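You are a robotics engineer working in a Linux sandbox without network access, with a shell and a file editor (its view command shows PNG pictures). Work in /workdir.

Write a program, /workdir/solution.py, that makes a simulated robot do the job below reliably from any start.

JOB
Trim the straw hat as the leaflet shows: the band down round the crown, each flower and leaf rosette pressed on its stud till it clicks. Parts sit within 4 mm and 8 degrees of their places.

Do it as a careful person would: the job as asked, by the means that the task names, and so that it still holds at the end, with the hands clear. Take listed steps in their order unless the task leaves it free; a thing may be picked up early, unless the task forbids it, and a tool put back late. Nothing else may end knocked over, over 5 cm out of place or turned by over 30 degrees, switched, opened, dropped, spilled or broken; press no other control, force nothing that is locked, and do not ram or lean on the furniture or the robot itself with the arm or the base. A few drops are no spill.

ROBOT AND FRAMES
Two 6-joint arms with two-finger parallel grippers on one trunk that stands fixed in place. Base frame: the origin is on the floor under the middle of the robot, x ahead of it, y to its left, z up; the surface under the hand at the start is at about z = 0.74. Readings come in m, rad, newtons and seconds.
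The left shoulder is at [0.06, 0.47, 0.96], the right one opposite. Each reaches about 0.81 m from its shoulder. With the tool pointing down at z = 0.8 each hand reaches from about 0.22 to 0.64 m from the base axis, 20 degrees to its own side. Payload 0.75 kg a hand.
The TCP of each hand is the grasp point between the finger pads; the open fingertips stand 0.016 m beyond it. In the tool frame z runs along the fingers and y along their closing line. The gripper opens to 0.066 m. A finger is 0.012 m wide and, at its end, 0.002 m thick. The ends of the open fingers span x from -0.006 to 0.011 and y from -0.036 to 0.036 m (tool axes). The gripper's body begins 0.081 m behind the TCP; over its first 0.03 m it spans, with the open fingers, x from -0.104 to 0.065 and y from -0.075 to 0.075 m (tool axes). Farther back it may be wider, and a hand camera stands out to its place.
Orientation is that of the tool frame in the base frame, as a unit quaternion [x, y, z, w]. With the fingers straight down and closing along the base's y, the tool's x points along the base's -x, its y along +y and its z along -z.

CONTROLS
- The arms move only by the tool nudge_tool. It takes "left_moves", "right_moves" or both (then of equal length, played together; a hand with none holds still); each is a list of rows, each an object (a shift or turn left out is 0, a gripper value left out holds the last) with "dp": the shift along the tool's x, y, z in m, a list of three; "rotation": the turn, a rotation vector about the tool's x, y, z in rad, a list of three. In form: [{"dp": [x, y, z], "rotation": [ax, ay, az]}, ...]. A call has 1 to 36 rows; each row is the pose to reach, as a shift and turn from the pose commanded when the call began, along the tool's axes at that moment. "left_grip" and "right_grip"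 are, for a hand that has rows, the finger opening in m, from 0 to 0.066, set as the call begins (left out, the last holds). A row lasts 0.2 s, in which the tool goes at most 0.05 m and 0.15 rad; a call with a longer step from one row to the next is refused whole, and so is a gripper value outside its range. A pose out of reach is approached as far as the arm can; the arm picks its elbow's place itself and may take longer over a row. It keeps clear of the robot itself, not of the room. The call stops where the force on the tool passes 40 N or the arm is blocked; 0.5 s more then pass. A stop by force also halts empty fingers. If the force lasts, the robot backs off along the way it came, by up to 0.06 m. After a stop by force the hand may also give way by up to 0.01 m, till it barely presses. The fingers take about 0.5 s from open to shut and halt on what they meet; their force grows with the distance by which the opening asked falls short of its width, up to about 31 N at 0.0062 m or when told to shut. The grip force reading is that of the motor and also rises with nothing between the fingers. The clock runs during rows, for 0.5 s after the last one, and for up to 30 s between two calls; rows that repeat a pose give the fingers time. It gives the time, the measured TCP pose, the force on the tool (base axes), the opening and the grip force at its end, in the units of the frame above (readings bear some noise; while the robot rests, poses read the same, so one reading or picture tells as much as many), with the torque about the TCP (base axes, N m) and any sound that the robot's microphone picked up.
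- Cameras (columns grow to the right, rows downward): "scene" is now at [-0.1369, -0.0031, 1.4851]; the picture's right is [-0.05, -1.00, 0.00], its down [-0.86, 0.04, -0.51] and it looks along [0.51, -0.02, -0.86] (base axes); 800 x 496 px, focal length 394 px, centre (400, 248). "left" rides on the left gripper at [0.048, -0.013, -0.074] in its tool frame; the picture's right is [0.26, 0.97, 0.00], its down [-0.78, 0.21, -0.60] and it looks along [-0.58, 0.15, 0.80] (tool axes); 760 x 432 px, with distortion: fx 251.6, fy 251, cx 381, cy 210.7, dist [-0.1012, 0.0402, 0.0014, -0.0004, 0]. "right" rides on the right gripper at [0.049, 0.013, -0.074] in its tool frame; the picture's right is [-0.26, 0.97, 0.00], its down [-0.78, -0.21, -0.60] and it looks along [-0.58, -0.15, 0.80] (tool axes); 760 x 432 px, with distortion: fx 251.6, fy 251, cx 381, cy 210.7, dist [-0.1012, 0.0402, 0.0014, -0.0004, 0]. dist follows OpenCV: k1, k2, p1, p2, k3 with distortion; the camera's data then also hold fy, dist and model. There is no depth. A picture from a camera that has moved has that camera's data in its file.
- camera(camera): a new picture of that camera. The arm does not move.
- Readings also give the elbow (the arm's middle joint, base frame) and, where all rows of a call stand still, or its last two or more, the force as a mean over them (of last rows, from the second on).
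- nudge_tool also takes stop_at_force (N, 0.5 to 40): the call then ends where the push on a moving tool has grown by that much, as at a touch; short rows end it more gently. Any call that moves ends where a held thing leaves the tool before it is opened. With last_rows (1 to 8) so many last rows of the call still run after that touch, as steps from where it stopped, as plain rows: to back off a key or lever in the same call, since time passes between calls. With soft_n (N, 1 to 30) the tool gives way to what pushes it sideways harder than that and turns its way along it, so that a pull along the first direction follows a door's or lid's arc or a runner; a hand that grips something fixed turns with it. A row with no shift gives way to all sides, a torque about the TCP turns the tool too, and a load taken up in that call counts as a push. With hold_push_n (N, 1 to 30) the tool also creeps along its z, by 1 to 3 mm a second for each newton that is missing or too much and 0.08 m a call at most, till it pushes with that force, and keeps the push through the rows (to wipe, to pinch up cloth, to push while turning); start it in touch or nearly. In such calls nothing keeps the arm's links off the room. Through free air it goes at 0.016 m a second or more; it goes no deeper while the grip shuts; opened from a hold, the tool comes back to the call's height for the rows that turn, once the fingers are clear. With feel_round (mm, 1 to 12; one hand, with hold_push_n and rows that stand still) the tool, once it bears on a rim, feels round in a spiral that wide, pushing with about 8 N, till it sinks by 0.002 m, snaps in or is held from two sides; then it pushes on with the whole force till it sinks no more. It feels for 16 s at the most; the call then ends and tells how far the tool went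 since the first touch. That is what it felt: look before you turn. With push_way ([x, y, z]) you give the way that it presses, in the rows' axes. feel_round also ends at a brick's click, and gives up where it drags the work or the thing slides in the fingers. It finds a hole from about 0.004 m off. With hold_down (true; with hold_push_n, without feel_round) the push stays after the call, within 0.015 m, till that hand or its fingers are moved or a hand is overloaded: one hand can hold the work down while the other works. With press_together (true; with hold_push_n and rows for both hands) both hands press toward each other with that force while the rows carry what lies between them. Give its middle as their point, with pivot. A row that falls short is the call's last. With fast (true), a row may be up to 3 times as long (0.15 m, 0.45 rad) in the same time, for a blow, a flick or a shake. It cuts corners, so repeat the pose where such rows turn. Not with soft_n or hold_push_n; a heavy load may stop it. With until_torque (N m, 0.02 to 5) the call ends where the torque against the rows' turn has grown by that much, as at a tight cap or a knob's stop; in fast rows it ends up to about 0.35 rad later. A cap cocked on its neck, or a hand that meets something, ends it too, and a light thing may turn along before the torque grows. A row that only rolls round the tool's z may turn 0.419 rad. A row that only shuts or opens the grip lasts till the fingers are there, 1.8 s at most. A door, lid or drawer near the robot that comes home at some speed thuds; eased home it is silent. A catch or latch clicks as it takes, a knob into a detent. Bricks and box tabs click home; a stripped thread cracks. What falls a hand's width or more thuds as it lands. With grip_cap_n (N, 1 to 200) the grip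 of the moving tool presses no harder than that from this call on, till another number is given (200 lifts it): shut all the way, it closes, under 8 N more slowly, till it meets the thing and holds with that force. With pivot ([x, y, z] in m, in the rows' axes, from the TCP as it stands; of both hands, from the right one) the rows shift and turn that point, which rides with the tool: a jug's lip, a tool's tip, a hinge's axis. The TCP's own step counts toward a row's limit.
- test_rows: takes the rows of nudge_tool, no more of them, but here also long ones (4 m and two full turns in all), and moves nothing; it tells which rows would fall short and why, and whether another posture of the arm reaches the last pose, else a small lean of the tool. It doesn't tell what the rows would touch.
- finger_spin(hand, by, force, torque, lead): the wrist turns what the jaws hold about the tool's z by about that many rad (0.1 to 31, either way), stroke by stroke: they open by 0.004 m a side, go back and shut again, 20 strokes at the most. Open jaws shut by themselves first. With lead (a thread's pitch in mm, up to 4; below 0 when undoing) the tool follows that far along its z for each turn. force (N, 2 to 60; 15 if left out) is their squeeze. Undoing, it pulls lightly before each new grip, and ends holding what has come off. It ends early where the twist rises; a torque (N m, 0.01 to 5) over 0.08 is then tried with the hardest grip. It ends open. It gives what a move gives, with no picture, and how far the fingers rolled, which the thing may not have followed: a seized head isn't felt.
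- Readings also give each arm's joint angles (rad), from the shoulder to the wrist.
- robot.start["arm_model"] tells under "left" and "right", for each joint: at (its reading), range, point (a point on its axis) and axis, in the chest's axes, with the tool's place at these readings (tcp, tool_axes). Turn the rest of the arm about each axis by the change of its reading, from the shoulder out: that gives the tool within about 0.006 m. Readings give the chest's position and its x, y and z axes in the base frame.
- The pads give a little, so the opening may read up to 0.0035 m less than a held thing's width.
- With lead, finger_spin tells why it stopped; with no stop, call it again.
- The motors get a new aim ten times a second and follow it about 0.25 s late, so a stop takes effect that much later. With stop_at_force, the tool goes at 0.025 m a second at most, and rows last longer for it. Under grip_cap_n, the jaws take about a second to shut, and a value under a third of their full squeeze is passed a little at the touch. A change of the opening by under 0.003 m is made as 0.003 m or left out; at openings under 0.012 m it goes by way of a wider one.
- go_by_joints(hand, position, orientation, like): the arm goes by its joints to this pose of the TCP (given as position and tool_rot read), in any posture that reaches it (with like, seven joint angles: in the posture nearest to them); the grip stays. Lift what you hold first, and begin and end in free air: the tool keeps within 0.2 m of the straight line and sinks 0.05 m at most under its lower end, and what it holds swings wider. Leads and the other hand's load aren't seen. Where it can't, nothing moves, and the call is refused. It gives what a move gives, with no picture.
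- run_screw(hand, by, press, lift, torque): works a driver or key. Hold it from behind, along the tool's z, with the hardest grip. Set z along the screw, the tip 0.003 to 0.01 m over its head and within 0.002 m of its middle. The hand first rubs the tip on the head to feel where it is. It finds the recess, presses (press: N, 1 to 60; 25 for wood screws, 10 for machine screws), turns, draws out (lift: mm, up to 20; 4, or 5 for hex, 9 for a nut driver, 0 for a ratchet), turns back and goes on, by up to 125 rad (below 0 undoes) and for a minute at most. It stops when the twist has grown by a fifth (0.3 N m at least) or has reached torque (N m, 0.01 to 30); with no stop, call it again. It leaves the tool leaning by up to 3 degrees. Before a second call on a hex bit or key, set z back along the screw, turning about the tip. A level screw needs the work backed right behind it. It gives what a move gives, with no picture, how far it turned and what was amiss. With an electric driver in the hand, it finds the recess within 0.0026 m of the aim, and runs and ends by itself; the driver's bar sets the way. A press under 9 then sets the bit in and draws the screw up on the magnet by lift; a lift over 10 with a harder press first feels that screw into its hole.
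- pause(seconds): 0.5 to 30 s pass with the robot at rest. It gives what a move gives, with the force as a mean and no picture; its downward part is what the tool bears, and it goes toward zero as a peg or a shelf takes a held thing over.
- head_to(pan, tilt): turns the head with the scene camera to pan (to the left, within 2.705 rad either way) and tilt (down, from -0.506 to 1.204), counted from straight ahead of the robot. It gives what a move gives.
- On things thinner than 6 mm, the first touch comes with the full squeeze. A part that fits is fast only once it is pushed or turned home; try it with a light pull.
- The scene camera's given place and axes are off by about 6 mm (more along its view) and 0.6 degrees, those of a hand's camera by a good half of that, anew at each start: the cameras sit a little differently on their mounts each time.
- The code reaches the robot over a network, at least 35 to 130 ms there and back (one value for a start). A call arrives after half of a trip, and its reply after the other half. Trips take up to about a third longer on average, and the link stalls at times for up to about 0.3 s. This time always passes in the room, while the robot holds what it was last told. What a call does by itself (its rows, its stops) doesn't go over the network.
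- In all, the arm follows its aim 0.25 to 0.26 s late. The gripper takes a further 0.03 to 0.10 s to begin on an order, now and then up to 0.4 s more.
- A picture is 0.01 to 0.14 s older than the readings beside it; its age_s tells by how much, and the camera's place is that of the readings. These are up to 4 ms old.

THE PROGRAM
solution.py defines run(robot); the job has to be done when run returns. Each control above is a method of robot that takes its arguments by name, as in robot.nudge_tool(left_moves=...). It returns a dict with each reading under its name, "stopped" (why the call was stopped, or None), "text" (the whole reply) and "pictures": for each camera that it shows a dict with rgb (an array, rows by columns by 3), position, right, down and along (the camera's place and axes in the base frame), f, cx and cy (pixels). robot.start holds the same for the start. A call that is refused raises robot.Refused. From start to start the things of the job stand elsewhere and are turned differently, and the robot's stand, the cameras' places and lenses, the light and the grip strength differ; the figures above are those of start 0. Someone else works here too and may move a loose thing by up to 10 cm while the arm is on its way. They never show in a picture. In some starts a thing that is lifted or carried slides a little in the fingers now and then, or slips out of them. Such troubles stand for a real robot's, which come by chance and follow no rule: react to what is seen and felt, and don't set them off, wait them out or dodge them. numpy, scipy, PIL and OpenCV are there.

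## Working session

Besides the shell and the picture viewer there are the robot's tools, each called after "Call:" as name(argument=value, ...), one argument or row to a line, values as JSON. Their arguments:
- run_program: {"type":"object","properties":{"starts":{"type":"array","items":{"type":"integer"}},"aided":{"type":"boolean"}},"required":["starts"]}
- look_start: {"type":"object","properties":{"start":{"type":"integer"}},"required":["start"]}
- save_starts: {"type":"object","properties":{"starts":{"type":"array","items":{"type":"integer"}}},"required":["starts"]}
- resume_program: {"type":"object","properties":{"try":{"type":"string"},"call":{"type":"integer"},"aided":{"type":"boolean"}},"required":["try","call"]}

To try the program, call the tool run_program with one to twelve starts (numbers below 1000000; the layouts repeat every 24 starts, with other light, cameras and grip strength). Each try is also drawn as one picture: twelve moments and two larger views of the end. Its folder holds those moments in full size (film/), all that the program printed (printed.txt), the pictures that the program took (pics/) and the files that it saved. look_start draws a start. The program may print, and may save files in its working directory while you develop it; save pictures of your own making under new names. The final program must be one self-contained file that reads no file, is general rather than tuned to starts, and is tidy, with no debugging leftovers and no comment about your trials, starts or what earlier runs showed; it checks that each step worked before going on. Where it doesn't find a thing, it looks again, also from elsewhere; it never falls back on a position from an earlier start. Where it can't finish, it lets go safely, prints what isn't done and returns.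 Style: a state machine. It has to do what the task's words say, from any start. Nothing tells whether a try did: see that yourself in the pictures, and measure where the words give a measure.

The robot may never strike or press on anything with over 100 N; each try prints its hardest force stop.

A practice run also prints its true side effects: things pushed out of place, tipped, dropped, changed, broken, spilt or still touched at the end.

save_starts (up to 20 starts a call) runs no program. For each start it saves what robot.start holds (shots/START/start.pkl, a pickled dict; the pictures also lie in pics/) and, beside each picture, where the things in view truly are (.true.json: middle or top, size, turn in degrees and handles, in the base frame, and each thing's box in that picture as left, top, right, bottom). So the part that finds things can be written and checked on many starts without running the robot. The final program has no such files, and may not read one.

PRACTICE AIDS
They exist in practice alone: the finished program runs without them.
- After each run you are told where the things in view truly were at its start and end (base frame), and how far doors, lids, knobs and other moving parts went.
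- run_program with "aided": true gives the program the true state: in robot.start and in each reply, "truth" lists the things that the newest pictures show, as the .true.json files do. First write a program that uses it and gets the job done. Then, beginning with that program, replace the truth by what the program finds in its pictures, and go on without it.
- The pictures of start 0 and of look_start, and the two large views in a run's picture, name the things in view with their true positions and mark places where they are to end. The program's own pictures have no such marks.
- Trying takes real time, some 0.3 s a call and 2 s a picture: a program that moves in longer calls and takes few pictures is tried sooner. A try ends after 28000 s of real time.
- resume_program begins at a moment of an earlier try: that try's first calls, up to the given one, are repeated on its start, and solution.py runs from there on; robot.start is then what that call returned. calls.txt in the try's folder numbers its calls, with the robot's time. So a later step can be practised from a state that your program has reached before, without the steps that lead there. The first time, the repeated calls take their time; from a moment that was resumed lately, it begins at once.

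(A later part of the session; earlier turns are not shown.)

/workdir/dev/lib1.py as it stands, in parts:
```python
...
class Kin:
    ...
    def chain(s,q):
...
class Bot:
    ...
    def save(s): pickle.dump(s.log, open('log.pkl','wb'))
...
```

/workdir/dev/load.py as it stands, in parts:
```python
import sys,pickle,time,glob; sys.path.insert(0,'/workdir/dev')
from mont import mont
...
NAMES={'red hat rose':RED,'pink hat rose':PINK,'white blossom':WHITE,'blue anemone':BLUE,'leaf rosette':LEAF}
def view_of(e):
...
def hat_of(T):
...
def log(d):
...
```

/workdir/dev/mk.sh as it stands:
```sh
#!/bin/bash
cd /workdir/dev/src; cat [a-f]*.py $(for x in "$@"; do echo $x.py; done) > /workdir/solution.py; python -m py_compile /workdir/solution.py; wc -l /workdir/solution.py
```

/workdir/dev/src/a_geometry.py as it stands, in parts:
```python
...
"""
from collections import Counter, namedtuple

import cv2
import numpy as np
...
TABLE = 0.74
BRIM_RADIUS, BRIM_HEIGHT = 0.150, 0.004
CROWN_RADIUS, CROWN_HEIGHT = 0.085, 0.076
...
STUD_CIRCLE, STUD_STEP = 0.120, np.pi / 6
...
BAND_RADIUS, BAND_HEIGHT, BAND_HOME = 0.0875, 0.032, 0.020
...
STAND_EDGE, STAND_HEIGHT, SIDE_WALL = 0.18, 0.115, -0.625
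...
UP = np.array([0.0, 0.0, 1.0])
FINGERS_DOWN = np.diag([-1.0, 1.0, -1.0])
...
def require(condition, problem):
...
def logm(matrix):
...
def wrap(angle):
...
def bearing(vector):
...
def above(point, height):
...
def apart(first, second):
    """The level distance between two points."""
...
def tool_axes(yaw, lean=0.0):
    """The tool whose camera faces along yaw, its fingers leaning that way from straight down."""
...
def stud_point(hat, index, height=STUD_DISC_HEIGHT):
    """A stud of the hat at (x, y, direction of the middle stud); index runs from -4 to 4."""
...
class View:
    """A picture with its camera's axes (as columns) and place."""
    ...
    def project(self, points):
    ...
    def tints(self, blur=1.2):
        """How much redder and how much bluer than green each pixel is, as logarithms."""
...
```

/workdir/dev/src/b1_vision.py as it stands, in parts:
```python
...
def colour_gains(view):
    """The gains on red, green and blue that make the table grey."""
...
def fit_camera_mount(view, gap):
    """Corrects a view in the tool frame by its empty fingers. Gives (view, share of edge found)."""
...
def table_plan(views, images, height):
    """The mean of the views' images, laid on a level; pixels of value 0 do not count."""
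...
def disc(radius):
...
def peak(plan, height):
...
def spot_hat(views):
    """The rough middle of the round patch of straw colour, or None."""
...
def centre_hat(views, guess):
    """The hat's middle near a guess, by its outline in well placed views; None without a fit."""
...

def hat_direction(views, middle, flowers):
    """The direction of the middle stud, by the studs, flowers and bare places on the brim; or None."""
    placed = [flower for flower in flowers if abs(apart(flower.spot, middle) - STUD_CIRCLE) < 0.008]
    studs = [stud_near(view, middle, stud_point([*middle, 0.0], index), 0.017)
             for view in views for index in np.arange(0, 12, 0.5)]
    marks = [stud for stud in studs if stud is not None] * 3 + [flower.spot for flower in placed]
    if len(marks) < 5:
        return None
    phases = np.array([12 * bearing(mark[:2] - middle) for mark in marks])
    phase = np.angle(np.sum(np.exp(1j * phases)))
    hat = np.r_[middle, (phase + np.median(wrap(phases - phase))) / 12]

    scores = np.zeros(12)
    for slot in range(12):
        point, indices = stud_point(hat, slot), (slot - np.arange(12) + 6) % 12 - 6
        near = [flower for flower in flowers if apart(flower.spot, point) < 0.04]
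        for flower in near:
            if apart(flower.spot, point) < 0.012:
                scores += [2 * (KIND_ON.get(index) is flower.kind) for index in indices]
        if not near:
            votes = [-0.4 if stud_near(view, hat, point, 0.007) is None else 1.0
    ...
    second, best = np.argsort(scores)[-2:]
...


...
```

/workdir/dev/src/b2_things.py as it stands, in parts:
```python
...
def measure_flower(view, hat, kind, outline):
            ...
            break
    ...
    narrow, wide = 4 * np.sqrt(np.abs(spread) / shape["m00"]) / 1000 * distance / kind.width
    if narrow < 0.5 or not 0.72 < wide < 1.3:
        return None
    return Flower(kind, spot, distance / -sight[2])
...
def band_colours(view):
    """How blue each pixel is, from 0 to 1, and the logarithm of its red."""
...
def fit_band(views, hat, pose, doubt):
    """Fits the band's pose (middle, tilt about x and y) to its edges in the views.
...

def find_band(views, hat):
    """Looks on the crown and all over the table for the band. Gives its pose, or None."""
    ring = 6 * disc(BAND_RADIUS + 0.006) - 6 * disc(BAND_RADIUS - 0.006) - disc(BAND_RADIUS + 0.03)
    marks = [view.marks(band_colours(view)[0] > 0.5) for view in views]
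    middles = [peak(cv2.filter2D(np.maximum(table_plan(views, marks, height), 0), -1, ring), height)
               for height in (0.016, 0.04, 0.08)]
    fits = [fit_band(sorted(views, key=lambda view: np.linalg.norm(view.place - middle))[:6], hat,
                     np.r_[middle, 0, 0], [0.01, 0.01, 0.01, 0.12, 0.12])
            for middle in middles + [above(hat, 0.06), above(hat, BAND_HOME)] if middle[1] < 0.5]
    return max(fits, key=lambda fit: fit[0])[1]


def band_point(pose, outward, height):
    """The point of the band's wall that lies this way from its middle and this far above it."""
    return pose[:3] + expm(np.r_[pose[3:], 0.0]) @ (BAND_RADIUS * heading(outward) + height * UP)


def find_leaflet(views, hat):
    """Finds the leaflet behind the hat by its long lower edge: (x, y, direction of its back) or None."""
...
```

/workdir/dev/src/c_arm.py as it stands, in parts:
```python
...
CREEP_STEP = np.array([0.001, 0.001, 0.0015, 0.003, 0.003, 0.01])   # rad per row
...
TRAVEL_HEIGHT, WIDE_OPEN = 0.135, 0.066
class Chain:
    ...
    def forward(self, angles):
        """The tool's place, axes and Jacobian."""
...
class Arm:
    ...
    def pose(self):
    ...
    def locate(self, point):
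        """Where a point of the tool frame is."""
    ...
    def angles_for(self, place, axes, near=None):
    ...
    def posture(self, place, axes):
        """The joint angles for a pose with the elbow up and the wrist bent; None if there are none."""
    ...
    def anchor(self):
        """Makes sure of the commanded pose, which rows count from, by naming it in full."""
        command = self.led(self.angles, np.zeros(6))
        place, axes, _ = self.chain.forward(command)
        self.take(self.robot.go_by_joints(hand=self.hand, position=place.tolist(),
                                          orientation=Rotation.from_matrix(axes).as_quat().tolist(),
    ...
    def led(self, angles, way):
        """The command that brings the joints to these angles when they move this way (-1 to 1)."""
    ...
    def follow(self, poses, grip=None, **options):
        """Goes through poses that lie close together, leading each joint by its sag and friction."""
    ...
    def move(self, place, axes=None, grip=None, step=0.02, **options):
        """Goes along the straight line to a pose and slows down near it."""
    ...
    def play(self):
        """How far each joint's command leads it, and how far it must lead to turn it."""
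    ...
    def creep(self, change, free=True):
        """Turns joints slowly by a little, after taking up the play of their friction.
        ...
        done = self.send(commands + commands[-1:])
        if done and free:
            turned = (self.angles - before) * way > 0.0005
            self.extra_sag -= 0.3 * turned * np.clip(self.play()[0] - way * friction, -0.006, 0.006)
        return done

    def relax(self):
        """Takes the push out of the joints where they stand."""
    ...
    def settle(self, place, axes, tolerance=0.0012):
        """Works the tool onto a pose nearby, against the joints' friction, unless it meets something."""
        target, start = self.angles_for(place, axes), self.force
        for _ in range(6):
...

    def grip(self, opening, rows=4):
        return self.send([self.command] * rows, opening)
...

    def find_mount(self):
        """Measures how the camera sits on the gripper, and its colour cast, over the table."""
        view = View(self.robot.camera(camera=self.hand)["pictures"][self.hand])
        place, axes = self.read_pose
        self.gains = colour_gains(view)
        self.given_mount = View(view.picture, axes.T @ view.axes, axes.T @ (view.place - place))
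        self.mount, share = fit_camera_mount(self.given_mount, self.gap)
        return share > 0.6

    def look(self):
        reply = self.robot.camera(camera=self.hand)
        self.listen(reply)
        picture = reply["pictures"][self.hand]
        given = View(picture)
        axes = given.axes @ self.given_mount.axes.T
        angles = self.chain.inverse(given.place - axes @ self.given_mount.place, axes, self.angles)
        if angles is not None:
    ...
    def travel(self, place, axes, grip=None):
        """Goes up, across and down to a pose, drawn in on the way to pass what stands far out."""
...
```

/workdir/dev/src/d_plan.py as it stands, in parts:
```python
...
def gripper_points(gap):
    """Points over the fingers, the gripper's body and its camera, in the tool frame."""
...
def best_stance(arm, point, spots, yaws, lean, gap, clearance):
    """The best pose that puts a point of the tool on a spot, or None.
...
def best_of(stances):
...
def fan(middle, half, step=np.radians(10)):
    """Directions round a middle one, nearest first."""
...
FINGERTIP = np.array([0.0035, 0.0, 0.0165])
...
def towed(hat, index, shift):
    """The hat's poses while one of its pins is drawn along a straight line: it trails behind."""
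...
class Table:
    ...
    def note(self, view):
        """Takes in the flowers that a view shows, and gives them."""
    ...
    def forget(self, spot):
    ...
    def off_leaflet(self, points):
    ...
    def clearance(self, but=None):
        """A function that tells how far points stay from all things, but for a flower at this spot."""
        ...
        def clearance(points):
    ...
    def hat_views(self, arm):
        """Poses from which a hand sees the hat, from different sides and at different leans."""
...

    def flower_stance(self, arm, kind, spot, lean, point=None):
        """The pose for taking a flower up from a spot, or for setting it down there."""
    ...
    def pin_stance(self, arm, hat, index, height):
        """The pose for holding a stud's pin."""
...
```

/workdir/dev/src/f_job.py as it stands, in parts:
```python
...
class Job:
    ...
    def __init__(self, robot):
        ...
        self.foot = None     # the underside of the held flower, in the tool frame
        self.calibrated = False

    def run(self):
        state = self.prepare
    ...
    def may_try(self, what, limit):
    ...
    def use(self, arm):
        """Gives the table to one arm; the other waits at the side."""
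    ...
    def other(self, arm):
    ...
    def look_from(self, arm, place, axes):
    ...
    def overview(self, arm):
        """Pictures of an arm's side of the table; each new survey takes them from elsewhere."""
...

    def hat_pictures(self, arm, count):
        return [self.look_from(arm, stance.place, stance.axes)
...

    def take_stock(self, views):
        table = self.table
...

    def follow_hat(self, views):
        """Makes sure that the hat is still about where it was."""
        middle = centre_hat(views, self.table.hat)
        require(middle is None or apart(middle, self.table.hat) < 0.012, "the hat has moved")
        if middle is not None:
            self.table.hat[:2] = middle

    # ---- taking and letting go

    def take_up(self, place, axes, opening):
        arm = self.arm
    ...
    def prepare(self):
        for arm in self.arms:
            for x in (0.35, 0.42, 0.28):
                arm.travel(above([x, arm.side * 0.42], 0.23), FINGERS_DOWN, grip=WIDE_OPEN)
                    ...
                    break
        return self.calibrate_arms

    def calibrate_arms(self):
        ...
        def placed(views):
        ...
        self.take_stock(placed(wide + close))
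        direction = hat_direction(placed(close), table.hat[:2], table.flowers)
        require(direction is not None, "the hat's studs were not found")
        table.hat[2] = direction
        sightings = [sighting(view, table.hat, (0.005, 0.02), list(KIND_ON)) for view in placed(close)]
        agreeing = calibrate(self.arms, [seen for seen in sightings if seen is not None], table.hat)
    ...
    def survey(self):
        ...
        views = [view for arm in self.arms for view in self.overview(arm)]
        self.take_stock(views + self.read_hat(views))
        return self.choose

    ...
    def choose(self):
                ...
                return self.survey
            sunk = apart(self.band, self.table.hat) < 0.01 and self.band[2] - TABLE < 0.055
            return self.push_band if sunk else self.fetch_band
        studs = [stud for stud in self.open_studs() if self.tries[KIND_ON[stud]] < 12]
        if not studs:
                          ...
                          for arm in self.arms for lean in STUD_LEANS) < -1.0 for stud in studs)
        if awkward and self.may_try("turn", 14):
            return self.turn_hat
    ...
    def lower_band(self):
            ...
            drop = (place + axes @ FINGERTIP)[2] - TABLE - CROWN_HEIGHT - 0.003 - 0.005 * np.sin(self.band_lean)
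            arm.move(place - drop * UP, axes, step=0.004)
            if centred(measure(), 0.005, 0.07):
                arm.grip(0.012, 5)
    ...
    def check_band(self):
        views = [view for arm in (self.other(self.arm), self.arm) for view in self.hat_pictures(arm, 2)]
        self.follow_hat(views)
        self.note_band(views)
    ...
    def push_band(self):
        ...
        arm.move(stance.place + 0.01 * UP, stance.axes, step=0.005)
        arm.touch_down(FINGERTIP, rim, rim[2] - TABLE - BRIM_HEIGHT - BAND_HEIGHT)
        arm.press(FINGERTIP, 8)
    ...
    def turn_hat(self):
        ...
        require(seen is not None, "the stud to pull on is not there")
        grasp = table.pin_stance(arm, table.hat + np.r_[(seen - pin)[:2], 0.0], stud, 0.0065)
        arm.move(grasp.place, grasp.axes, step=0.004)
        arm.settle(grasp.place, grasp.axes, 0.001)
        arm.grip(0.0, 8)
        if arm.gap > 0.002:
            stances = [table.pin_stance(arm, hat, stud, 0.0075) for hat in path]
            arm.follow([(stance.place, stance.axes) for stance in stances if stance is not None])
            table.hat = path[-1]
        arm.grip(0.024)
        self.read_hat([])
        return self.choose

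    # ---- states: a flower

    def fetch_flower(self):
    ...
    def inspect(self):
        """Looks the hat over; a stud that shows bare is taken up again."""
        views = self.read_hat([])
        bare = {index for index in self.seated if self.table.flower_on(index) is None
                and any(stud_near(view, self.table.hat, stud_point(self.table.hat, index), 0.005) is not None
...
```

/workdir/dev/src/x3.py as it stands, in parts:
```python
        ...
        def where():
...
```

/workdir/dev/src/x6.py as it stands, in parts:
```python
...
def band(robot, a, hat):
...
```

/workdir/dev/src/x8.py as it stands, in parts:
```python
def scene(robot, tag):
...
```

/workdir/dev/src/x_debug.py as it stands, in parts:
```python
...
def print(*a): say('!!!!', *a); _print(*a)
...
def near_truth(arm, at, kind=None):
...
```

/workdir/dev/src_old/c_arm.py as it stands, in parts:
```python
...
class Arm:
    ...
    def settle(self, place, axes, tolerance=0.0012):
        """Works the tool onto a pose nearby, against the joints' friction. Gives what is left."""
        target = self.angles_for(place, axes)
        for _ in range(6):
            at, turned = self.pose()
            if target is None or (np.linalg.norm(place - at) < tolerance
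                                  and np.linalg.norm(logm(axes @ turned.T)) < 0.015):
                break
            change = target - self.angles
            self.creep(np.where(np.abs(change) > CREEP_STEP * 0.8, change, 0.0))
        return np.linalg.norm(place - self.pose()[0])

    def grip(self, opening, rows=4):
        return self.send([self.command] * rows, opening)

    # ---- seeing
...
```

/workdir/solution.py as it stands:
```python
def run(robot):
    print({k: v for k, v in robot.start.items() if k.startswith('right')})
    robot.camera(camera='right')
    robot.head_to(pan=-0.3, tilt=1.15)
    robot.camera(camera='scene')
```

```bash
cd /workdir/dev; cat > ed.py <<'E'
def edit(name, *pairs):
    p='/workdir/dev/src/'+name; s=open(p).read()
    for old,new in zip(pairs[::2],pairs[1::2]):
        if isinstance(old,tuple):
            a=s.index(old[0]); b=s.index(old[1],a+1); s=s[:a]+new+s[b:]
        else:
            assert s.count(old)==1,(s.count(old),old); s=s.replace(old,new)
    open(p,'w').write(s)
E
python - <<'E'
import sys; sys.path.insert(0,'/workdir/dev')
from ed import edit
edit('b1_vision.py',
'''def hat_direction(views, middle, flowers):
    """The direction of the middle stud, by the studs, flowers and bare places on the brim; or None."""
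''','''def hat_direction(views, middle, flowers, expected=None):
    """The direction of the middle stud, by the studs, flowers and bare places on the brim; or None.

    An expected direction settles what the views leave open.
    """
''',
'''    scores = np.zeros(12)
''','''    scores = np.zeros(12)
    if expected is not None:
        scores += 1.6 * (np.abs(wrap(hat[2] + np.arange(12) * STUD_STEP - expected)) < 0.18)
''')
edit('b2_things.py',
'''    if narrow < 0.5 or not 0.72 < wide < 1.3:
''','''    if narrow < 0.5 or not 0.72 < wide < 1.3 or (floor == BRIM_HEIGHT and apart(spot, hat) < 0.1):
''',
('def find_band(','def band_point('),
'''def find_band(views, hat):
    """Looks on the crown, then all over the table for the band. Gives its pose, or None."""
    def best_fit(middles):
        fits = [fit_band(sorted(views, key=lambda view: np.linalg.norm(view.place - middle))[:6], hat,
                         np.r_[middle, 0, 0], [0.01, 0.01, 0.01, 0.12, 0.12]) for middle in middles]
        return [(share, pose) for share, pose in fits if pose is not None]

    fits = best_fit([above(hat, 0.06), above(hat, BAND_HOME)])
    if not any(share > 0.5 for share, _ in fits):
        ring = 6 * disc(BAND_RADIUS + 0.006) - 6 * disc(BAND_RADIUS - 0.006) - disc(BAND_RADIUS + 0.03)
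        marks = [view.marks(band_colours(view)[0] > 0.5) for view in views]
        middles = [peak(cv2.filter2D(np.maximum(table_plan(views, marks, height), 0), -1, ring), height)
                   for height in (0.016, 0.04, 0.08)]
        fits += best_fit([middle for middle in middles if middle[0] > STAND_EDGE + 0.03 and middle[1] < 0.5])
    return max(fits, key=lambda fit: fit[0], default=(0, None))[1]


''')
edit('c_arm.py',
'''        command = self.led(self.angles, np.zeros(6))
        place, axes, _ = self.chain.forward(command)
''','''        self.extra_sag[:] = 0.0
        command = self.led(self.angles, np.zeros(6))
        place, axes, _ = self.chain.forward(command)
''',
'''        if done and free:
            turned = (self.angles - before) * way > 0.0005
            self.extra_sag -= 0.3 * turned * np.clip(self.play()[0] - way * friction, -0.006, 0.006)
''','''        if done and free and abs(self.force[2]) < 8:
            turned = (self.angles - before) * way > 0.0005
            excess = turned * np.clip(self.play()[0] - way * friction, -0.006, 0.006)
            self.extra_sag = np.clip(self.extra_sag - 0.3 * excess, -0.012, 0.012)
''',
('        target, start = self.angles_for(place, axes), self.force','    def grip('),
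'''        target = self.angles_for(place, axes)
        for _ in range(6):
            at, turned = self.pose()
            there = np.linalg.norm(place - at) < tolerance and np.linalg.norm(logm(axes @ turned.T)) < 0.015
            if there or target is None or self.force[2] > 13:
                break
            change = np.clip(target - self.angles, -10 * CREEP_STEP, 10 * CREEP_STEP)
            if not self.creep(np.where(np.abs(change) > CREEP_STEP * 0.8, change, 0.0)):
                break
        if self.force[2] > 13:
            self.relax()

''',
('    def find_mount(','    def look('),
'''    def find_mount(self):
        """Measures how the camera sits on the gripper, and its colour cast, over the bare table."""
        fits = []
        for x, y in ((0.35, 0.42), (0.42, 0.34), (0.3, 0.3), (0.45, 0.45), (0.36, 0.22)):
            self.travel(above([x, self.side * y], 0.23), FINGERS_DOWN, grip=WIDE_OPEN)
            view = View(self.robot.camera(camera=self.hand)["pictures"][self.hand])
            place, axes = self.read_pose
            self.gains = colour_gains(view)
            self.given_mount = View(view.picture, axes.T @ view.axes, axes.T @ (view.place - place))
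            fits.append(fit_camera_mount(self.given_mount, self.gap))
            self.mount, share = max(fits, key=lambda fit: fit[1])
            if share > 0.85:
                break
        require(share > 0.6, f"the {self.hand} camera does not show its fingers clearly")

''')
edit('d_plan.py',
'''    def flower_stance(''','''    def far_views(self, arm):
        """Poses from which a hand sees the part of the brim that lies behind the crown."""
        for outward in arm.side * np.radians([60, 20, -10]):
            stance = best_of(best_stance(arm, np.array([-0.03, 0.0, 0.115]), stud_point([*self.hat[:2], outward], 0),
                                         fan(outward - arm.side * np.pi / 2, 0.5), lean, WIDE_OPEN, self.clearance())
                             for lean in (0.2, 0.5))
            if stance is not None:
                yield stance

    def flower_stance(''')
edit('f_job.py',
('    def hat_pictures(','    def take_stock('),
'''    def pictures(self, arm, stances, count=None):
        return [self.look_from(arm, stance.place, stance.axes) for stance in list(stances)[:count]]

    def hat_pictures(self, count):
        return [view for arm in (self.arm, self.other(self.arm))
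                for view in self.pictures(arm, self.table.hat_views(arm), count)]

    def read_direction(self, views, expected=None):
        """Takes the hat's direction from views of it, and from a look behind the crown if need be."""
        table = self.table
        direction = hat_direction(views, table.hat[:2], table.flowers, expected)
        for arm in (self.arm, self.other(self.arm)):
            if direction is None:
                views = views + self.pictures(arm, table.far_views(arm))
                direction = hat_direction(views, table.hat[:2], table.flowers, expected)
        require(direction is not None, "the hat's studs were not found")
        table.hat[2] = direction

    def read_hat(self, count):
        """Looks the hat over with both hands, and takes in its pose and the flowers round it."""
        table = self.table
        views = self.hat_pictures(count)
        middle = locate_hat(views, table.hat)
        require(middle is not None, "the hat was not found")
        table.flowers = [flower for flower in table.flowers
                         if min(apart(flower.spot, middle), apart(flower.spot, table.hat)) > BRIM_RADIUS]
        self.hat_sure &= apart(middle, table.hat) < 0.02
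        table.hat[:2] = middle
        for view in views:
            table.note(view)
        self.read_direction(views, table.hat[2] if self.hat_sure else None)
        self.hat_sure = True
        return views

''',
('    def follow_hat(','    # ---- taking and letting go'),
'''    def follow_hat(self, views):
        """Makes sure that the hat is still about where it was."""
        middle = locate_hat(views, self.table.hat)
        if middle is not None:
            moved = apart(middle, self.table.hat) > 0.012
            self.hat_sure &= not moved
            self.table.hat[:2] = middle
            require(not moved, "the hat has moved")

''',
'''        self.calibrated = False
''','''        self.calibrated = False
        self.hat_sure = True   # nothing has turned the hat since its direction was taken
''',
('            for x in (0.35, 0.42, 0.28):','        return self.calibrate_arms'),
'''            self.use(arm).find_mount()
''',
'''        direction = hat_direction(placed(close), table.hat[:2], table.flowers)
        require(direction is not None, "the hat's studs were not found")
        table.hat[2] = direction
''','''        self.read_direction(placed(close))
''',
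'''        self.take_stock(views + self.read_hat(views))
''','''        with suppress(Trouble):
            self.follow_hat(views)
        self.take_stock(views + self.read_hat(3 + self.tries["survey"] % 3))
''',
'''            sunk = apart(self.band, self.table.hat) < 0.01 and self.band[2] - TABLE < 0.055
            return self.push_band if sunk else self.fetch_band
''','''            highest = self.band[2] - TABLE + BAND_RADIUS * np.linalg.norm(self.band[3:])
            round_crown = apart(self.band, self.table.hat) < 0.012 and highest < CROWN_HEIGHT + 0.012
            if round_crown and (highest < CROWN_HEIGHT or self.tries["band"] % 3):
                return self.push_band
            return self.fetch_band
''',
'''self.may_try("turn", 14)''','''self.may_try("turn", 20)''',
'''            arm.move(place - drop * UP, axes, step=0.004)
''','''            arm.move(place - (drop - 0.002) * UP, axes, step=0.004)
            arm.settle(place - drop * UP, axes)
''',
'''        views = [view for arm in (self.other(self.arm), self.arm) for view in self.hat_pictures(arm, 2)]
''','''        views = self.hat_pictures(2)
''',
'''rim[2] - TABLE - BRIM_HEIGHT - BAND_HEIGHT)''','''min(rim[2] - TABLE - BRIM_HEIGHT - BAND_HEIGHT, 0.03))''',
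('        grasp = table.pin_stance(arm, table.hat + np.r_[(seen','    # ---- states: a flower'),
'''        grasp = table.pin_stance(arm, table.hat + np.r_[(seen - pin)[:2], 0.0], stud, 0.0065)
        require(grasp is not None and arm.move(grasp.place + 0.003 * UP, grasp.axes, step=0.004),
                "the stud to pull on is out of reach")
        arm.settle(grasp.place, grasp.axes, 0.001)
        arm.grip(0.0, 8)
        if arm.gap > 0.002:
            stances = [table.pin_stance(arm, hat, stud, 0.0085) for hat in path]
            arm.follow([(stance.place, stance.axes) for stance in stances if stance is not None])
            table.hat = towed(table.hat, stud, (arm.locate(FINGERTIP) - seen) * [1, 1, 0])[-1]
        arm.grip(0.024)
        self.read_hat(2)
        return self.choose

''',
'''        views = self.read_hat([])
''','''        views = self.read_hat(4)
''')
edit('b1_vision.py',
'''def hat_direction(''','''def locate_hat(views, guess):
    """The hat's middle, sought near a guess and then wherever the views show straw; or None."""
    middle = centre_hat(views, guess)
    rough = spot_hat(views) if middle is None or apart(middle, guess) > 0.012 else None
    return middle if rough is None else centre_hat(views, rough)


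def hat_direction(''')
edit('a_geometry.py','''from collections import Counter, namedtuple
''','''from collections import Counter, namedtuple
from contextlib import suppress
''')
E
grep -n "hat_pictures\|read_hat" src/f_job.py
```

```text
67:    def hat_pictures(self, count):
82:    def read_hat(self, count):
85:        views = self.hat_pictures(count)
191:        self.take_stock(views + self.read_hat(3 + self.tries["survey"] % 3))
326:        views = self.hat_pictures(2)
369:        self.read_hat(2)
482:        views = self.read_hat(4)
```

```bash
cd /workdir/dev; cat > src/x9.py <<'E'


def topple(job, flower, mode):
    T = job.table; arm = job.use(job.arms[int(flower.spot[1] < 0)]); kind = flower.kind; job.tag = 'x'
    out = bearing(flower.spot - arm.chain.shoulder); lean = 0.7
    st = T.flower_stance(arm, kind, flower.spot, lean)
    if st is None: say('no stance'); return
    arm.travel(st.place + 0.048 * UP, st.axes, grip=0.064); job.take_up(st.place, st.axes, 0.064)
    arm.move(st.place + 0.08 * UP); T.forget(flower.spot)
    say('picked', kind.name, mode, arm.gap)
    yaw = bearing(-st.axes[:, 0] if lean < 1 else st.axes[:, 2]); spot = flower.spot
    lean2, height = dict(side=(-0.7, 0.03), over=(-1.35, 0.11), drop=(0.7, 0.11))[mode]
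    for y in fan(out + np.pi * (lean2 < 0), 1.0):
        R = tool_axes(y, lean2); p = above(spot, height)
        if arm.posture(p, R) is not None and arm.posture(above(p, TRAVEL_HEIGHT), R) is not None: break
    else:
        for l in (-1.2, -1.1, -1.0, -0.9):
            R = tool_axes(out + np.pi, l)
            if arm.posture(p, R) is not None and arm.posture(above(p, TRAVEL_HEIGHT), R) is not None: break
        say('lean', l)
    arm.travel(p + 0.02 * UP, R); arm.move(p, R, step=0.005); say('yaw', np.degrees(y), arm.force); arm.look()
    arm.grip(0.066, 6); arm.move(p + 0.06 * UP); arm.look()
    t = near_truth(arm, p, kind); say('result', t)
    if t is None: return
    c = np.array(t['centre']); job.tag = 'toppled'
    for d, l, h in ((0, 0.0, 0.09), (1.3, 0.3, 0.08), (-1.3, 0.3, 0.08), (0, 0.42, 0.07), (0, -0.3, 0.1), (2.2, 0.0, 0.08)):
        R = tool_axes(out + d, l); p = above(c, h)
        if arm.posture(p, R) is not None and arm.posture(above(p, TRAVEL_HEIGHT), R) is not None and T.off_leaflet(p + gripper_points(0.066) @ R.T) > 0:
            arm.travel(p, R, grip=0.066); arm.look()
    say('pics to', len(LOG))
def experiment(self):
    T = self.table; seen = Counter()
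    for flower in sorted(T.flowers, key=lambda f: f.spot[1]):
        seen[flower.kind] += 1
        mode = 'side' if seen[flower.kind] == 1 else MODE
        try: topple(self, flower, mode)
        except Trouble as e: say('trouble', e)
    self.tag = 'wide'
    for arm in self.arms: self.overview(arm)
    return self.finish
Job.choose = experiment
_run = run
def run(robot):
    global MODE
    h = [t for t in robot.start['truth'] if t['name'] == 'straw hat'][0]
    MODE = 'over' if h['centre'][0] > 0.48 else 'drop'
    _run(robot)
E
./mk.sh x_debug x9; cat > m.py <<'E'
from load import *
import json
for n in range(24):
    T=json.load(open(sorted(glob.glob(f'/workdir/shots/{n}/pics/*scene.true.json'))[0])); T=T if isinstance(T,list) else T['things']
    h=[t for t in T if t['name']=='straw hat'][0]; print(n,h['centre'][:2],(h['yaw']-90)%360,end=' | ')
E
python m.py
```

```text
2018 /workdir/solution.py
0 [0.491, 0.004] 178.0 | 1 [0.501, -0.05] 176.0 | 2 [0.335, -0.044] 88.0 | 3 [0.492, -0.03] 178.0 | 4 [0.5, -0.019] 179.0 | 5 [0.432, -0.125] 181.0 | 6 [0.507, -0.008] 177.0 | 7 [0.472, -0.034] 179.0 | 8 [0.415, -0.028] 176.0 | 9 [0.397, -0.051] 93.0 | 10 [0.426, -0.042] 180.0 | 11 [0.419, -0.024] 268.0 | 12 [0.425, -0.105] 179.0 | 13 [0.413, -0.038] 180.0 | 14 [0.413, -0.038] 180.0 | 15 [0.413, -0.038] 180.0 | 16 [0.469, -0.044] 175.0 | 17 [0.485, -0.041] 179.0 | 18 [0.507, -0.067] 176.0 | 19 [0.413, -0.038] 180.0 | 20 [0.353, 0.009] 179.0 | 21 [0.452, -0.024] 14.0 | 22 [0.513, -0.037] 93.0 | 23 [0.413, -0.038] 180.0 | 
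```

Call:
run_program(
  starts=[0,13],
  aided=true,
)

```text
start 0: the program ran to its end; ended at 948 s after 479 calls; force stops 0; side effects: none; picture: runs/024_start0/film.png
truly, at the start (base frame, m): straw hat middle [0.491, 0.004, 0.778], turned -92.0 degrees; blue hat band middle [0.394, 0.277, 0.756], turned -86.0 degrees; leaf rosette middle [0.39, -0.197, 0.752], turned 66.0 degrees; blue anemone middle [0.277, -0.413, 0.751], turned -39.0 degrees; pink hat rose middle [0.646, 0.352, 0.756], turned 0.0 degrees; white blossom middle [0.522, -0.412, 0.751], turned 106.0 degrees; red hat rose middle [0.488, -0.313, 0.758], turned -61.0 degrees; white blossom middle [0.295, -0.125, 0.751], turned 92.0 degrees; pink hat rose middle [0.443, -0.417, 0.756], turned 85.0 degrees; blue anemone middle [0.553, 0.244, 0.751], turned -76.0 degrees; leaf rosette middle [0.489, -0.231, 0.752], turned -108.0 degrees; large orange ribbon reel middle [0.778, -0.458, 0.753], turned -70.0 degrees; leaflet middle [0.782, -0.06, 0.873], turned -89.0 degrees
truly, at the end (base frame, m): straw hat middle [0.491, 0.004, 0.778], turned -92.0 degrees; blue hat band middle [0.394, 0.277, 0.756], turned -86.0 degrees; leaf rosette middle [0.311, -0.224, 0.752], turned -114.0 degrees; blue anemone middle [0.443, -0.475, 0.753], turned -136.0 degrees; pink hat rose middle [0.501, 0.274, 0.755], turned -46.0 degrees; white blossom middle [0.532, -0.416, 0.753], turned -107.0 degrees; red hat rose middle [0.416, -0.305, 0.758], turned -63.0 degrees; white blossom middle [0.324, -0.336, 0.753], turned -82.0 degrees; pink hat rose middle [0.451, -0.406, 0.755], turned -31.0 degrees; blue anemone middle [0.525, 0.232, 0.751], turned 13.0 degrees; leaf rosette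 middle [0.509, -0.235, 0.754], turned 95.0 degrees; drilled block middle [0.508, 0.855, 0.761], turned -90.0 degrees
Not done: the band, the red rose on stud 0, the white blossom on stud -1, the white blossom on stud 1, the pink rose on stud -2, the pink rose on stud 2, the blue anemone on stud -3, the blue anemone on stud 3, the leaf rosette on stud -4, the leaf rosette on stud 4

start 13: the program ran to its end; ended at 884 s after 453 calls; force stops 0; side effects: none; picture: runs/024_start13/film.png
truly, at the start (base frame, m): straw hat middle [0.413, -0.038, 0.778], turned -90.0 degrees; blue hat band middle [0.358, 0.24, 0.756], turned 98.0 degrees; leaf rosette middle [0.478, -0.279, 0.752], turned 69.0 degrees; blue anemone middle [0.514, -0.493, 0.751], turned 60.0 degrees; pink hat rose middle [0.672, 0.239, 0.756], turned 133.0 degrees; white blossom middle [0.296, -0.47, 0.751], turned 33.0 degrees; red hat rose middle [0.364, -0.28, 0.758], turned 21.0 degrees; white blossom middle [0.281, -0.272, 0.751], turned 52.0 degrees; pink hat rose middle [0.541, -0.394, 0.756], turned -137.0 degrees; blue anemone middle [0.565, 0.172, 0.751], turned -161.0 degrees; leaf rosette middle [0.256, -0.349, 0.752], turned 161.0 degrees
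truly, at the end (base frame, m): straw hat middle [0.413, -0.038, 0.778], turned -90.0 degrees; blue hat band middle [0.358, 0.24, 0.756], turned 98.0 degrees; leaf rosette middle [0.482, -0.281, 0.752], turned 109.0 degrees; blue anemone middle [0.522, -0.504, 0.753], turned -117.0 degrees; pink hat rose middle [0.542, 0.258, 0.755], turned 175.0 degrees; white blossom middle [0.428, -0.486, 0.751], turned 10.0 degrees; red hat rose middle [0.377, -0.292, 0.757], turned -132.0 degrees; white blossom middle [0.312, -0.356, 0.753], turned -8.0 degrees; pink hat rose middle [0.558, -0.411, 0.755], turned 71.0 degrees; blue anemone middle [0.573, 0.195, 0.753], turned -14.0 degrees; leaf rosette middle [0.356, -0.486, 0.754], turned 114.0 degrees; drilled block middle [0.508, 0.855, 0.761], turned -90.0 degrees
Not done: the band, the red rose on stud 0, the white blossom on stud -1, the white blossom on stud 1, the pink rose on stud -2, the pink rose on stud 2, the blue anemone on stud -3, the blue anemone on stud 3, the leaf rosette on stud -4, the leaf rosette on stud 4
```

```bash
cd /workdir/runs; rm -rf 024*/pics; for s in 0 13; do cut -c1-200 024_start$s/out.txt | sed "s/'size'.*'yaw'/'yaw'/" | grep -v "^   cal" ; done
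```

```text
t=0 call=0 pic=0 prepare
t=21 call=15 pic=0 calibrate_arms
   hat [497.5  -2.1] 176.9 true ([0.491, 0.004], 178.0)
   leaflet [700. -75.   0.] (0.6855, -0.06, 1.0) band [405.4 273.3 754.1   0.6  -0.5] [0.394, 0.277, 0.756]
   flowers 9 pin[658 346 740] blu[ 278 -418  740] pin[ 444 -424  740] red[ 493 -320  740] whi[ 524 -419  740] lea[ 494 -235  740] lea[ 394 -203  740] whi[ 300 -128  740] blu[565 238 740]
picked pink rose side 0.0363
yaw 216.84242995295645 [-1.2 -0.6  1.2]
result {'name': 'pink hat rose', 'centre': [0.452, -0.407, 0.755], 'yaw': -30.0, 'tilt': 64, 'foot_top_z': [0.722, 0.788]}
pics to 30
picked white blossom side 0.0352
yaw 206.28361586263927 [-1.7  0.8  1.6]
result {'name': 'white blossom', 'centre': [0.532, -0.416, 0.753], 'yaw': -107.0, 'tilt': 63, 'foot_top_z': [0.727, 0.779]}
pics to 38
picked blue anemone side 0.0354
      .. 221 nudge_tool None ["right hand out of reach, approached as far as the arm can: row 3 (row 3: the arm would meet the robot's body; short by 0.005 m and 0.0 rad)"] [-0.4  0.3  0.8] [0.1 0.2 1
trouble the right arm was stopped on its way
      .. 224 nudge_tool None ['heard: thud'] [ 0.7 -0.3 -0.3] [-3.9 -0.1  0.6]
picked red rose side 0.0
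yaw 169.06523299431407 [-1.1 -0.6  1.4]
result {'name': 'red hat rose', 'centre': [0.416, -0.305, 0.758], 'yaw': -63.0, 'tilt': 0, 'foot_top_z': [0.74, 0.776]}
pics to 46
picked leaf rosette side 0.04
yaw 188.43088950192052 [-0.6 -0.6  1.1]
result {'name': 'leaf rosette', 'centre': [0.509, -0.235, 0.754], 'yaw': 95.0, 'tilt': 60, 'foot_top_z': [0.723, 0.784]}
pics to 54
picked leaf rosette over 0.04
yaw 178.6483718220998 [-0.5 -1.8  2.1]
      .. 317 nudge_tool None ['heard: thud'] [-0.3 -0.4  0.2] [-0.6 -1.3  1.2]
result {'name': 'leaf rosette', 'centre': [0.311, -0.224, 0.752], 'yaw': -114.0, 'tilt': 61, 'foot_top_z': [0.72, 0.784]}
pics to 61
picked white blossom over 0.0354
      .. 347 nudge_tool None ["right hand out of reach, approached as far as the arm can: row 17 (row 17: the arm would meet the robot's body; short by 0.01 m and 0.105 rad)"] [-0.8  0.6  0. ] [0.6 0.
trouble the right arm was stopped on its way
      .. 350 nudge_tool None ['heard: thud'] [ 0.3  0.2 -0.8] [-0.7 -0.3 -1.9]
picked blue anemone over 0.0361
yaw 115.28206547357294 [-2.5  0.   1.5]
result {'name': 'blue anemone', 'centre': [0.525, 0.232, 0.751], 'yaw': 13.0, 'tilt': 180, 'foot_top_z': [0.74, 0.762]}
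pics to 69
picked pink rose over 0.0354
yaw 128.25207970329436 [-3.1 -0.3  0.9]
      .. 408 nudge_tool None ['heard: thud'] [-1.7 -0.7  0.3] [ 0.3  0.5 -0.5]
result {'name': 'pink hat rose', 'centre': [0.501, 0.274, 0.755], 'yaw': -46.0, 'tilt': 64, 'foot_top_z': [0.722, 0.788]}
pics to 77
t=943 call=477 pic=87 finish
!!!! Not done: the band, the red rose on stud 0, the white blossom on stud -1, the white blossom on stud 1, the pink rose on stud -2, the pink rose on stud 2, the blue anemone on stud -3, the blue ane
END t=948 {}
t=0 call=0 pic=0 prepare
t=18 call=12 pic=0 calibrate_arms
   hat [408.8 -42.3] 179.7 true ([0.413, -0.038], 180.0)
   leaflet [ 655.  -160.     4.5] (0.6475, -0.141, 5.0) band [354.8 236.4 755.6   0.2  -0.4] [0.358, 0.24, 0.756]
   flowers 9 pin[671 233 740] lea[ 252 -353  740] whi[ 291 -474  740] lea[ 473 -286  740] pin[ 536 -399  740] blu[ 508 -498  740] red[ 359 -285  740] whi[ 277 -276  740] blu[563 167 740]
picked blue anemone side 0.0357
yaw 146.44796989230127 [-2.3 -0.2  2.1]
result {'name': 'blue anemone', 'centre': [0.522, -0.504, 0.753], 'yaw': -117.0, 'tilt': 63, 'foot_top_z': [0.727, 0.779]}
pics to 30
picked white blossom side 0.0359
      .. 165 nudge_tool None ["right hand out of reach, approached as far as the arm can: row 4 (row 4: the arm would meet the robot's body; short by 0.015 m and 0.0 rad)"] [-0.6  0.8 -0.3] [-0.3  1.4
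trouble the right arm was stopped on its way
      .. 168 nudge_tool None ['heard: thud'] [-0.2 -0.1 -0.2] [-3.4 -0.1 -0.2]
picked pink rose side 0.0361
yaw 168.4990970570923 [-1.1 -0.3  0.4]
result {'name': 'pink hat rose', 'centre': [0.558, -0.411, 0.755], 'yaw': 71.0, 'tilt': 69, 'foot_top_z': [0.723, 0.788]}
pics to 38
picked leaf rosette side 0.0405
      .. 218 nudge_tool None ["right hand out of reach, approached as far as the arm can: row 4 (row 4: the arm would meet the robot's body; short by 0.016 m and 0.0 rad)"] [0.4 0.3 0. ] [1.  1.1 1.6]
trouble the right arm was stopped on its way
      .. 221 nudge_tool None ['heard: thud'] [-0.6  0.6 -0.5] [-1.7 -2.   0.5]
picked leaf rosette drop 0.0398
yaw 4.092029554814201 [-1.3 -1.   1.6]
result {'name': 'leaf rosette', 'centre': [0.482, -0.281, 0.752], 'yaw': 109.0, 'tilt': 0, 'foot_top_z': [0.74, 0.763]}
pics to 46
picked red rose side 0.0409
yaw 171.71486918341733 [-1.8 -1.6  0.8]
result {'name': 'red hat rose', 'centre': [0.377, -0.292, 0.757], 'yaw': -132.0, 'tilt': 58, 'foot_top_z': [0.723, 0.791]}
pics to 53
picked white blossom drop 0.0359
yaw 21.865251310937946 [ 0.2 -0.8  0.5]
result {'name': 'white blossom', 'centre': [0.312, -0.356, 0.753], 'yaw': -8.0, 'tilt': 64, 'foot_top_z': [0.723, 0.783]}
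pics to 60
picked blue anemone drop 0.0357
yaw -31.071669775250946 [-0.8  1.5  1.1]
      .. 346 nudge_tool None ['heard: thud'] [ 0.3 -0.5  1. ] [-0.1  0.9  0.5]
result {'name': 'blue anemone', 'centre': [0.573, 0.195, 0.753], 'yaw': -14.0, 'tilt': 64, 'foot_top_z': [0.723, 0.783]}
pics to 67
picked pink rose drop 0.0363
yaw -21.18491880334056 [-4.7  2.3 -0.2]
      .. 382 nudge_tool None ['heard: thud'] [-0.9 -0.8  0.9] [-0.2  0.   0.5]
result {'name': 'pink hat rose', 'centre': [0.542, 0.258, 0.755], 'yaw': 175.0, 'tilt': 63, 'foot_top_z': [0.726, 0.784]}
pics to 75
t=880 call=451 pic=85 finish
!!!! Not done: the band, the red rose on stud 0, the white blossom on stud -1, the white blossom on stud 1, the pink rose on stud -2, the pink rose on stud 2, the blue anemone on stud -3, the blue ane
END t=884 {}
```

```bash
cd /workdir/dev; cat > m.py <<'E'
from load import *
from PIL import Image
rows=[]
for d,sets in (('024_start0',[(24,30),(32,38),(48,54),(63,69)]),('024_start13',[(24,30),(48,53),(40,46)]),('022_start0',[(53,54),])):
    L=log(d)
    for a,b in sets:
        row=[]
        for i in range(a,b):
            e=L[i]; v=view_of(e); t=min([t for t in e['truth'] if t['name'] in NAMES],key=lambda t:apart(t['centre'],e['p']))
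            c=v.project(np.array(t['centre'])+np.r_[e['hat'][:2]-hat_of(L[0]['truth'])[:2],0]).astype(int)
            im=np.pad(255*(v.rgb/255)**0.75,((100,100),(100,100),(0,0)))[c[1]+35:c[1]+165,c[0]+35:c[0]+165]
            row.append(cv2.resize(im,None,fx=2,fy=2,interpolation=cv2.INTER_CUBIC))
        row+=[np.zeros_like(row[0])]*(6-len(row)); rows.append(np.hstack(row))
Image.fromarray(np.vstack(rows[:7]).clip(0,255).astype(np.uint8)).save('/tmp/a.png')
E
rm /tmp/a.png; python m.py
```

```text
(no output)
```

View /tmp/a.png

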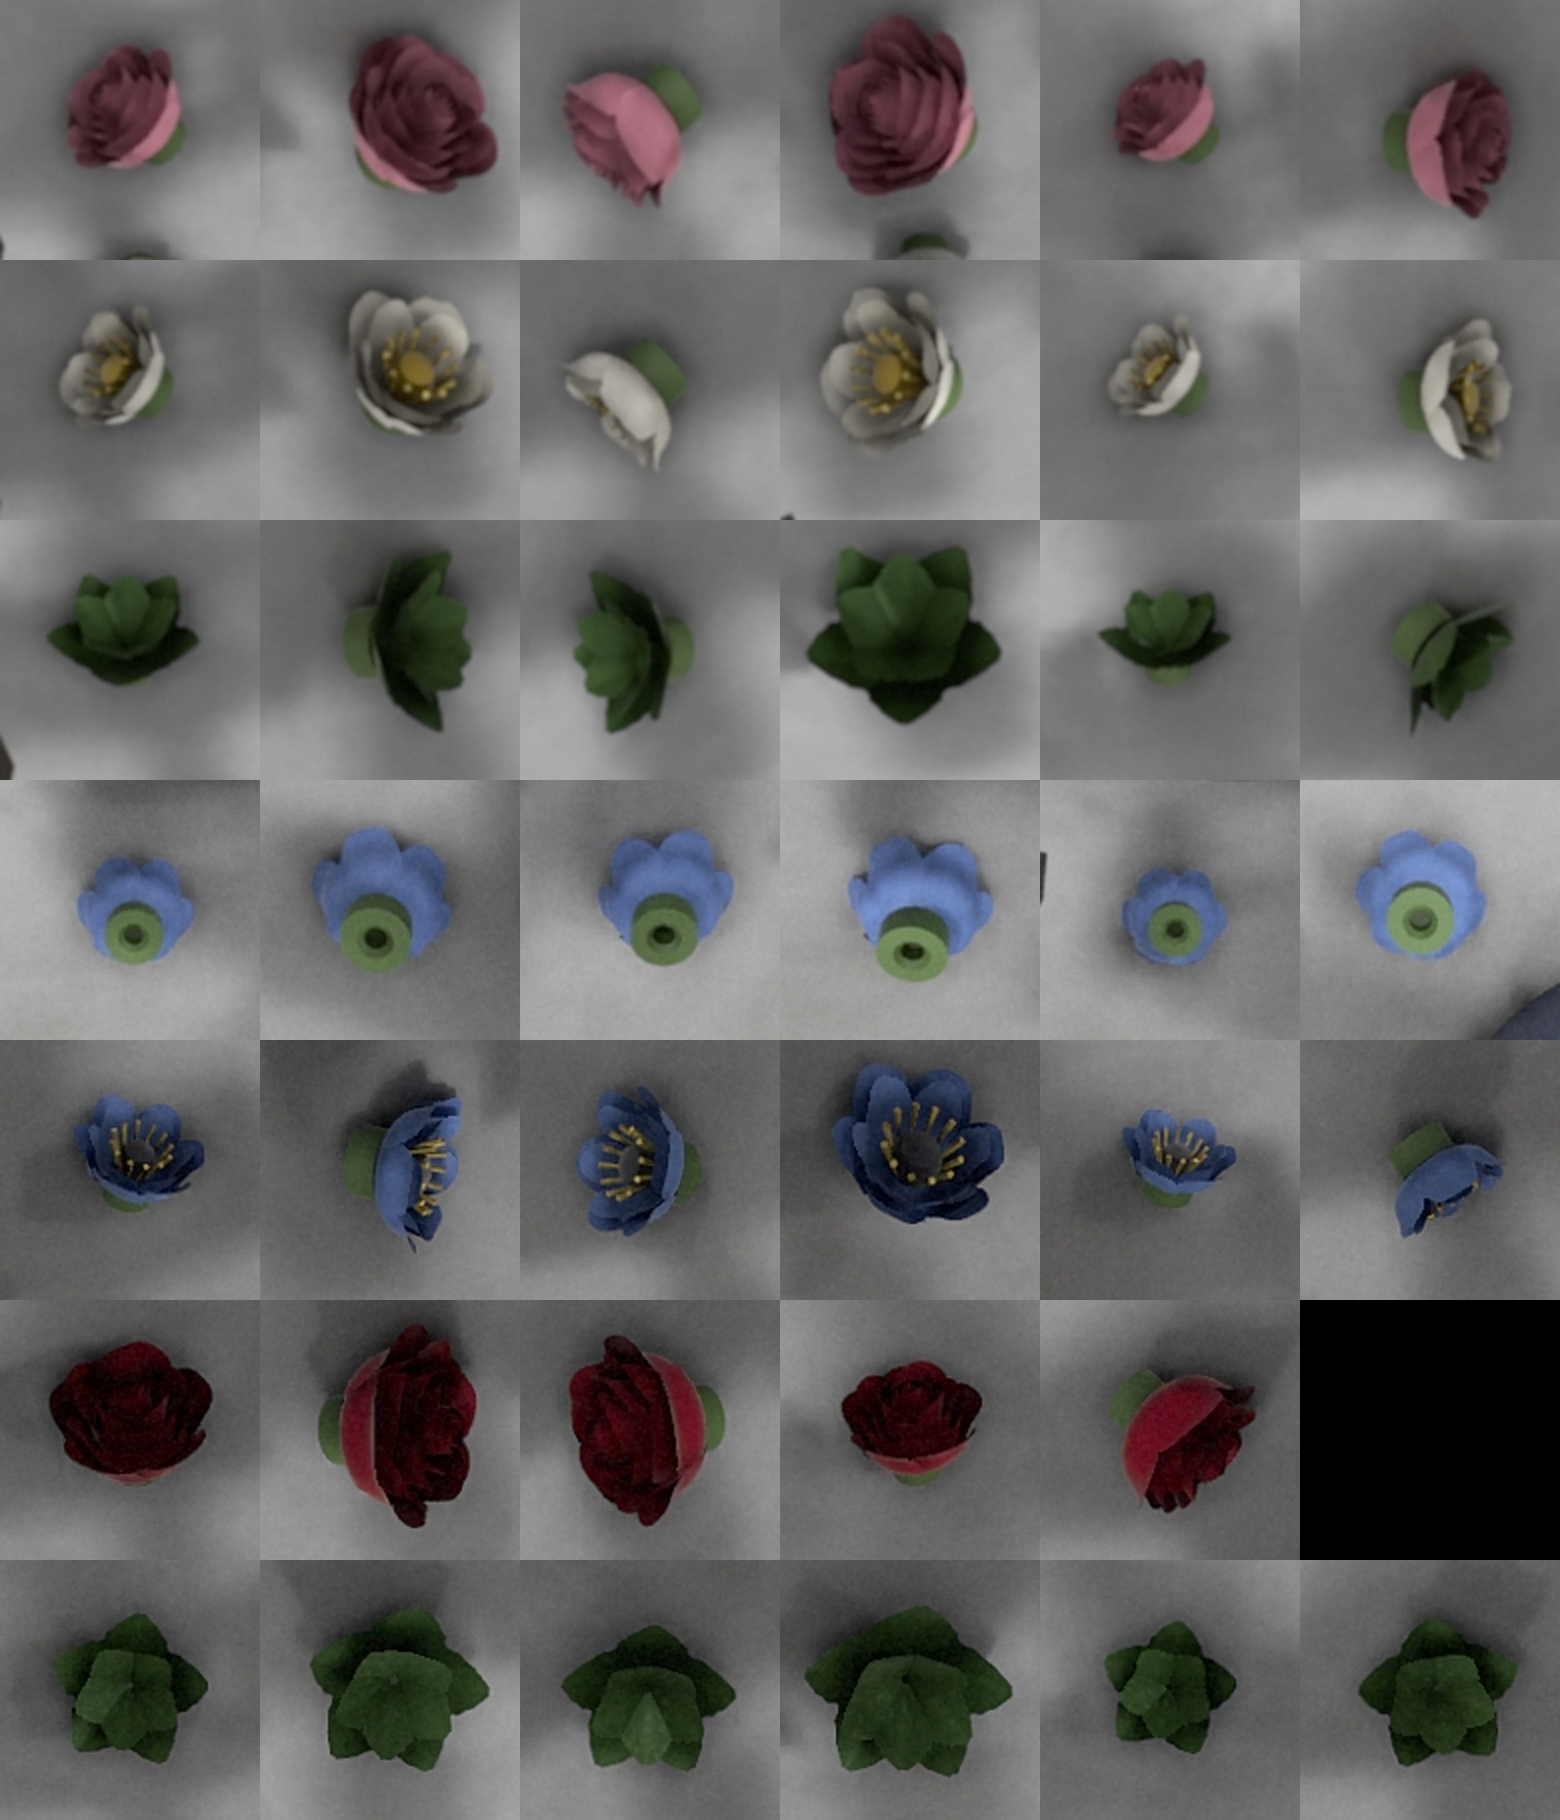

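```bash
cd /workdir/dev; cat > top.py <<'E'
from load import *
SETS=[]
for d,sets in (('024_start0',[(24,30),(32,38),(40,46),(48,54),(56,61),(63,69),(71,77)]),('024_start13',[(24,30),(32,38),(40,46),(48,53),(55,60),(62,67),(69,75)])):
    L=log(d)
    for a,b in sets:
        es=[e for e in L[a:b] if e['tag']=='toppled']
        t=min([t for t in es[0]['truth'] if t['name'] in NAMES],key=lambda t:apart(t['centre'],es[0]['p']))
        c=np.array(t['centre'])+np.r_[es[0]['hat'][:2]-hat_of(L[0]['truth'])[:2],0]
        SETS.append(dict(kind=NAMES[t['name']],tilt=t['tilt'],c=c,views=[view_of(e) for e in es],hat=es[0]['hat'],name=f'{d}:{a}'))
E
cat > m.py <<'E'
from top import *
from PIL import Image
rows=[]
for S in SETS:
    if S['kind'] not in (LEAF,WHITE): continue
    for ch in ((0,1) if S['kind'] is LEAF else (1,)):
        row=[]
        for v in S['views']:
            c=v.project(S['c']).astype(int); t=v.tints(0.8)[ch]
            lo,hi=((-0.8,0.0),(-1.0,0.1))[ch]
            im=cv2.applyColorMap((255*np.clip((t-lo)/(hi-lo),0,1)).astype(np.uint8),cv2.COLORMAP_TURBO)[...,::-1]
            row.append(cv2.resize(np.pad(im,((100,100),(100,100),(0,0)))[c[1]+40:c[1]+160,c[0]+40:c[0]+160],None,fx=1.6,fy=1.6))
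        row+=[np.zeros_like(row[0])]*(6-len(row)); rows.append(np.hstack(row))
Image.fromarray(np.vstack(rows)).save('/tmp/a.png')
E
rm /tmp/a.png; python m.py
```

```text
(no output)
```

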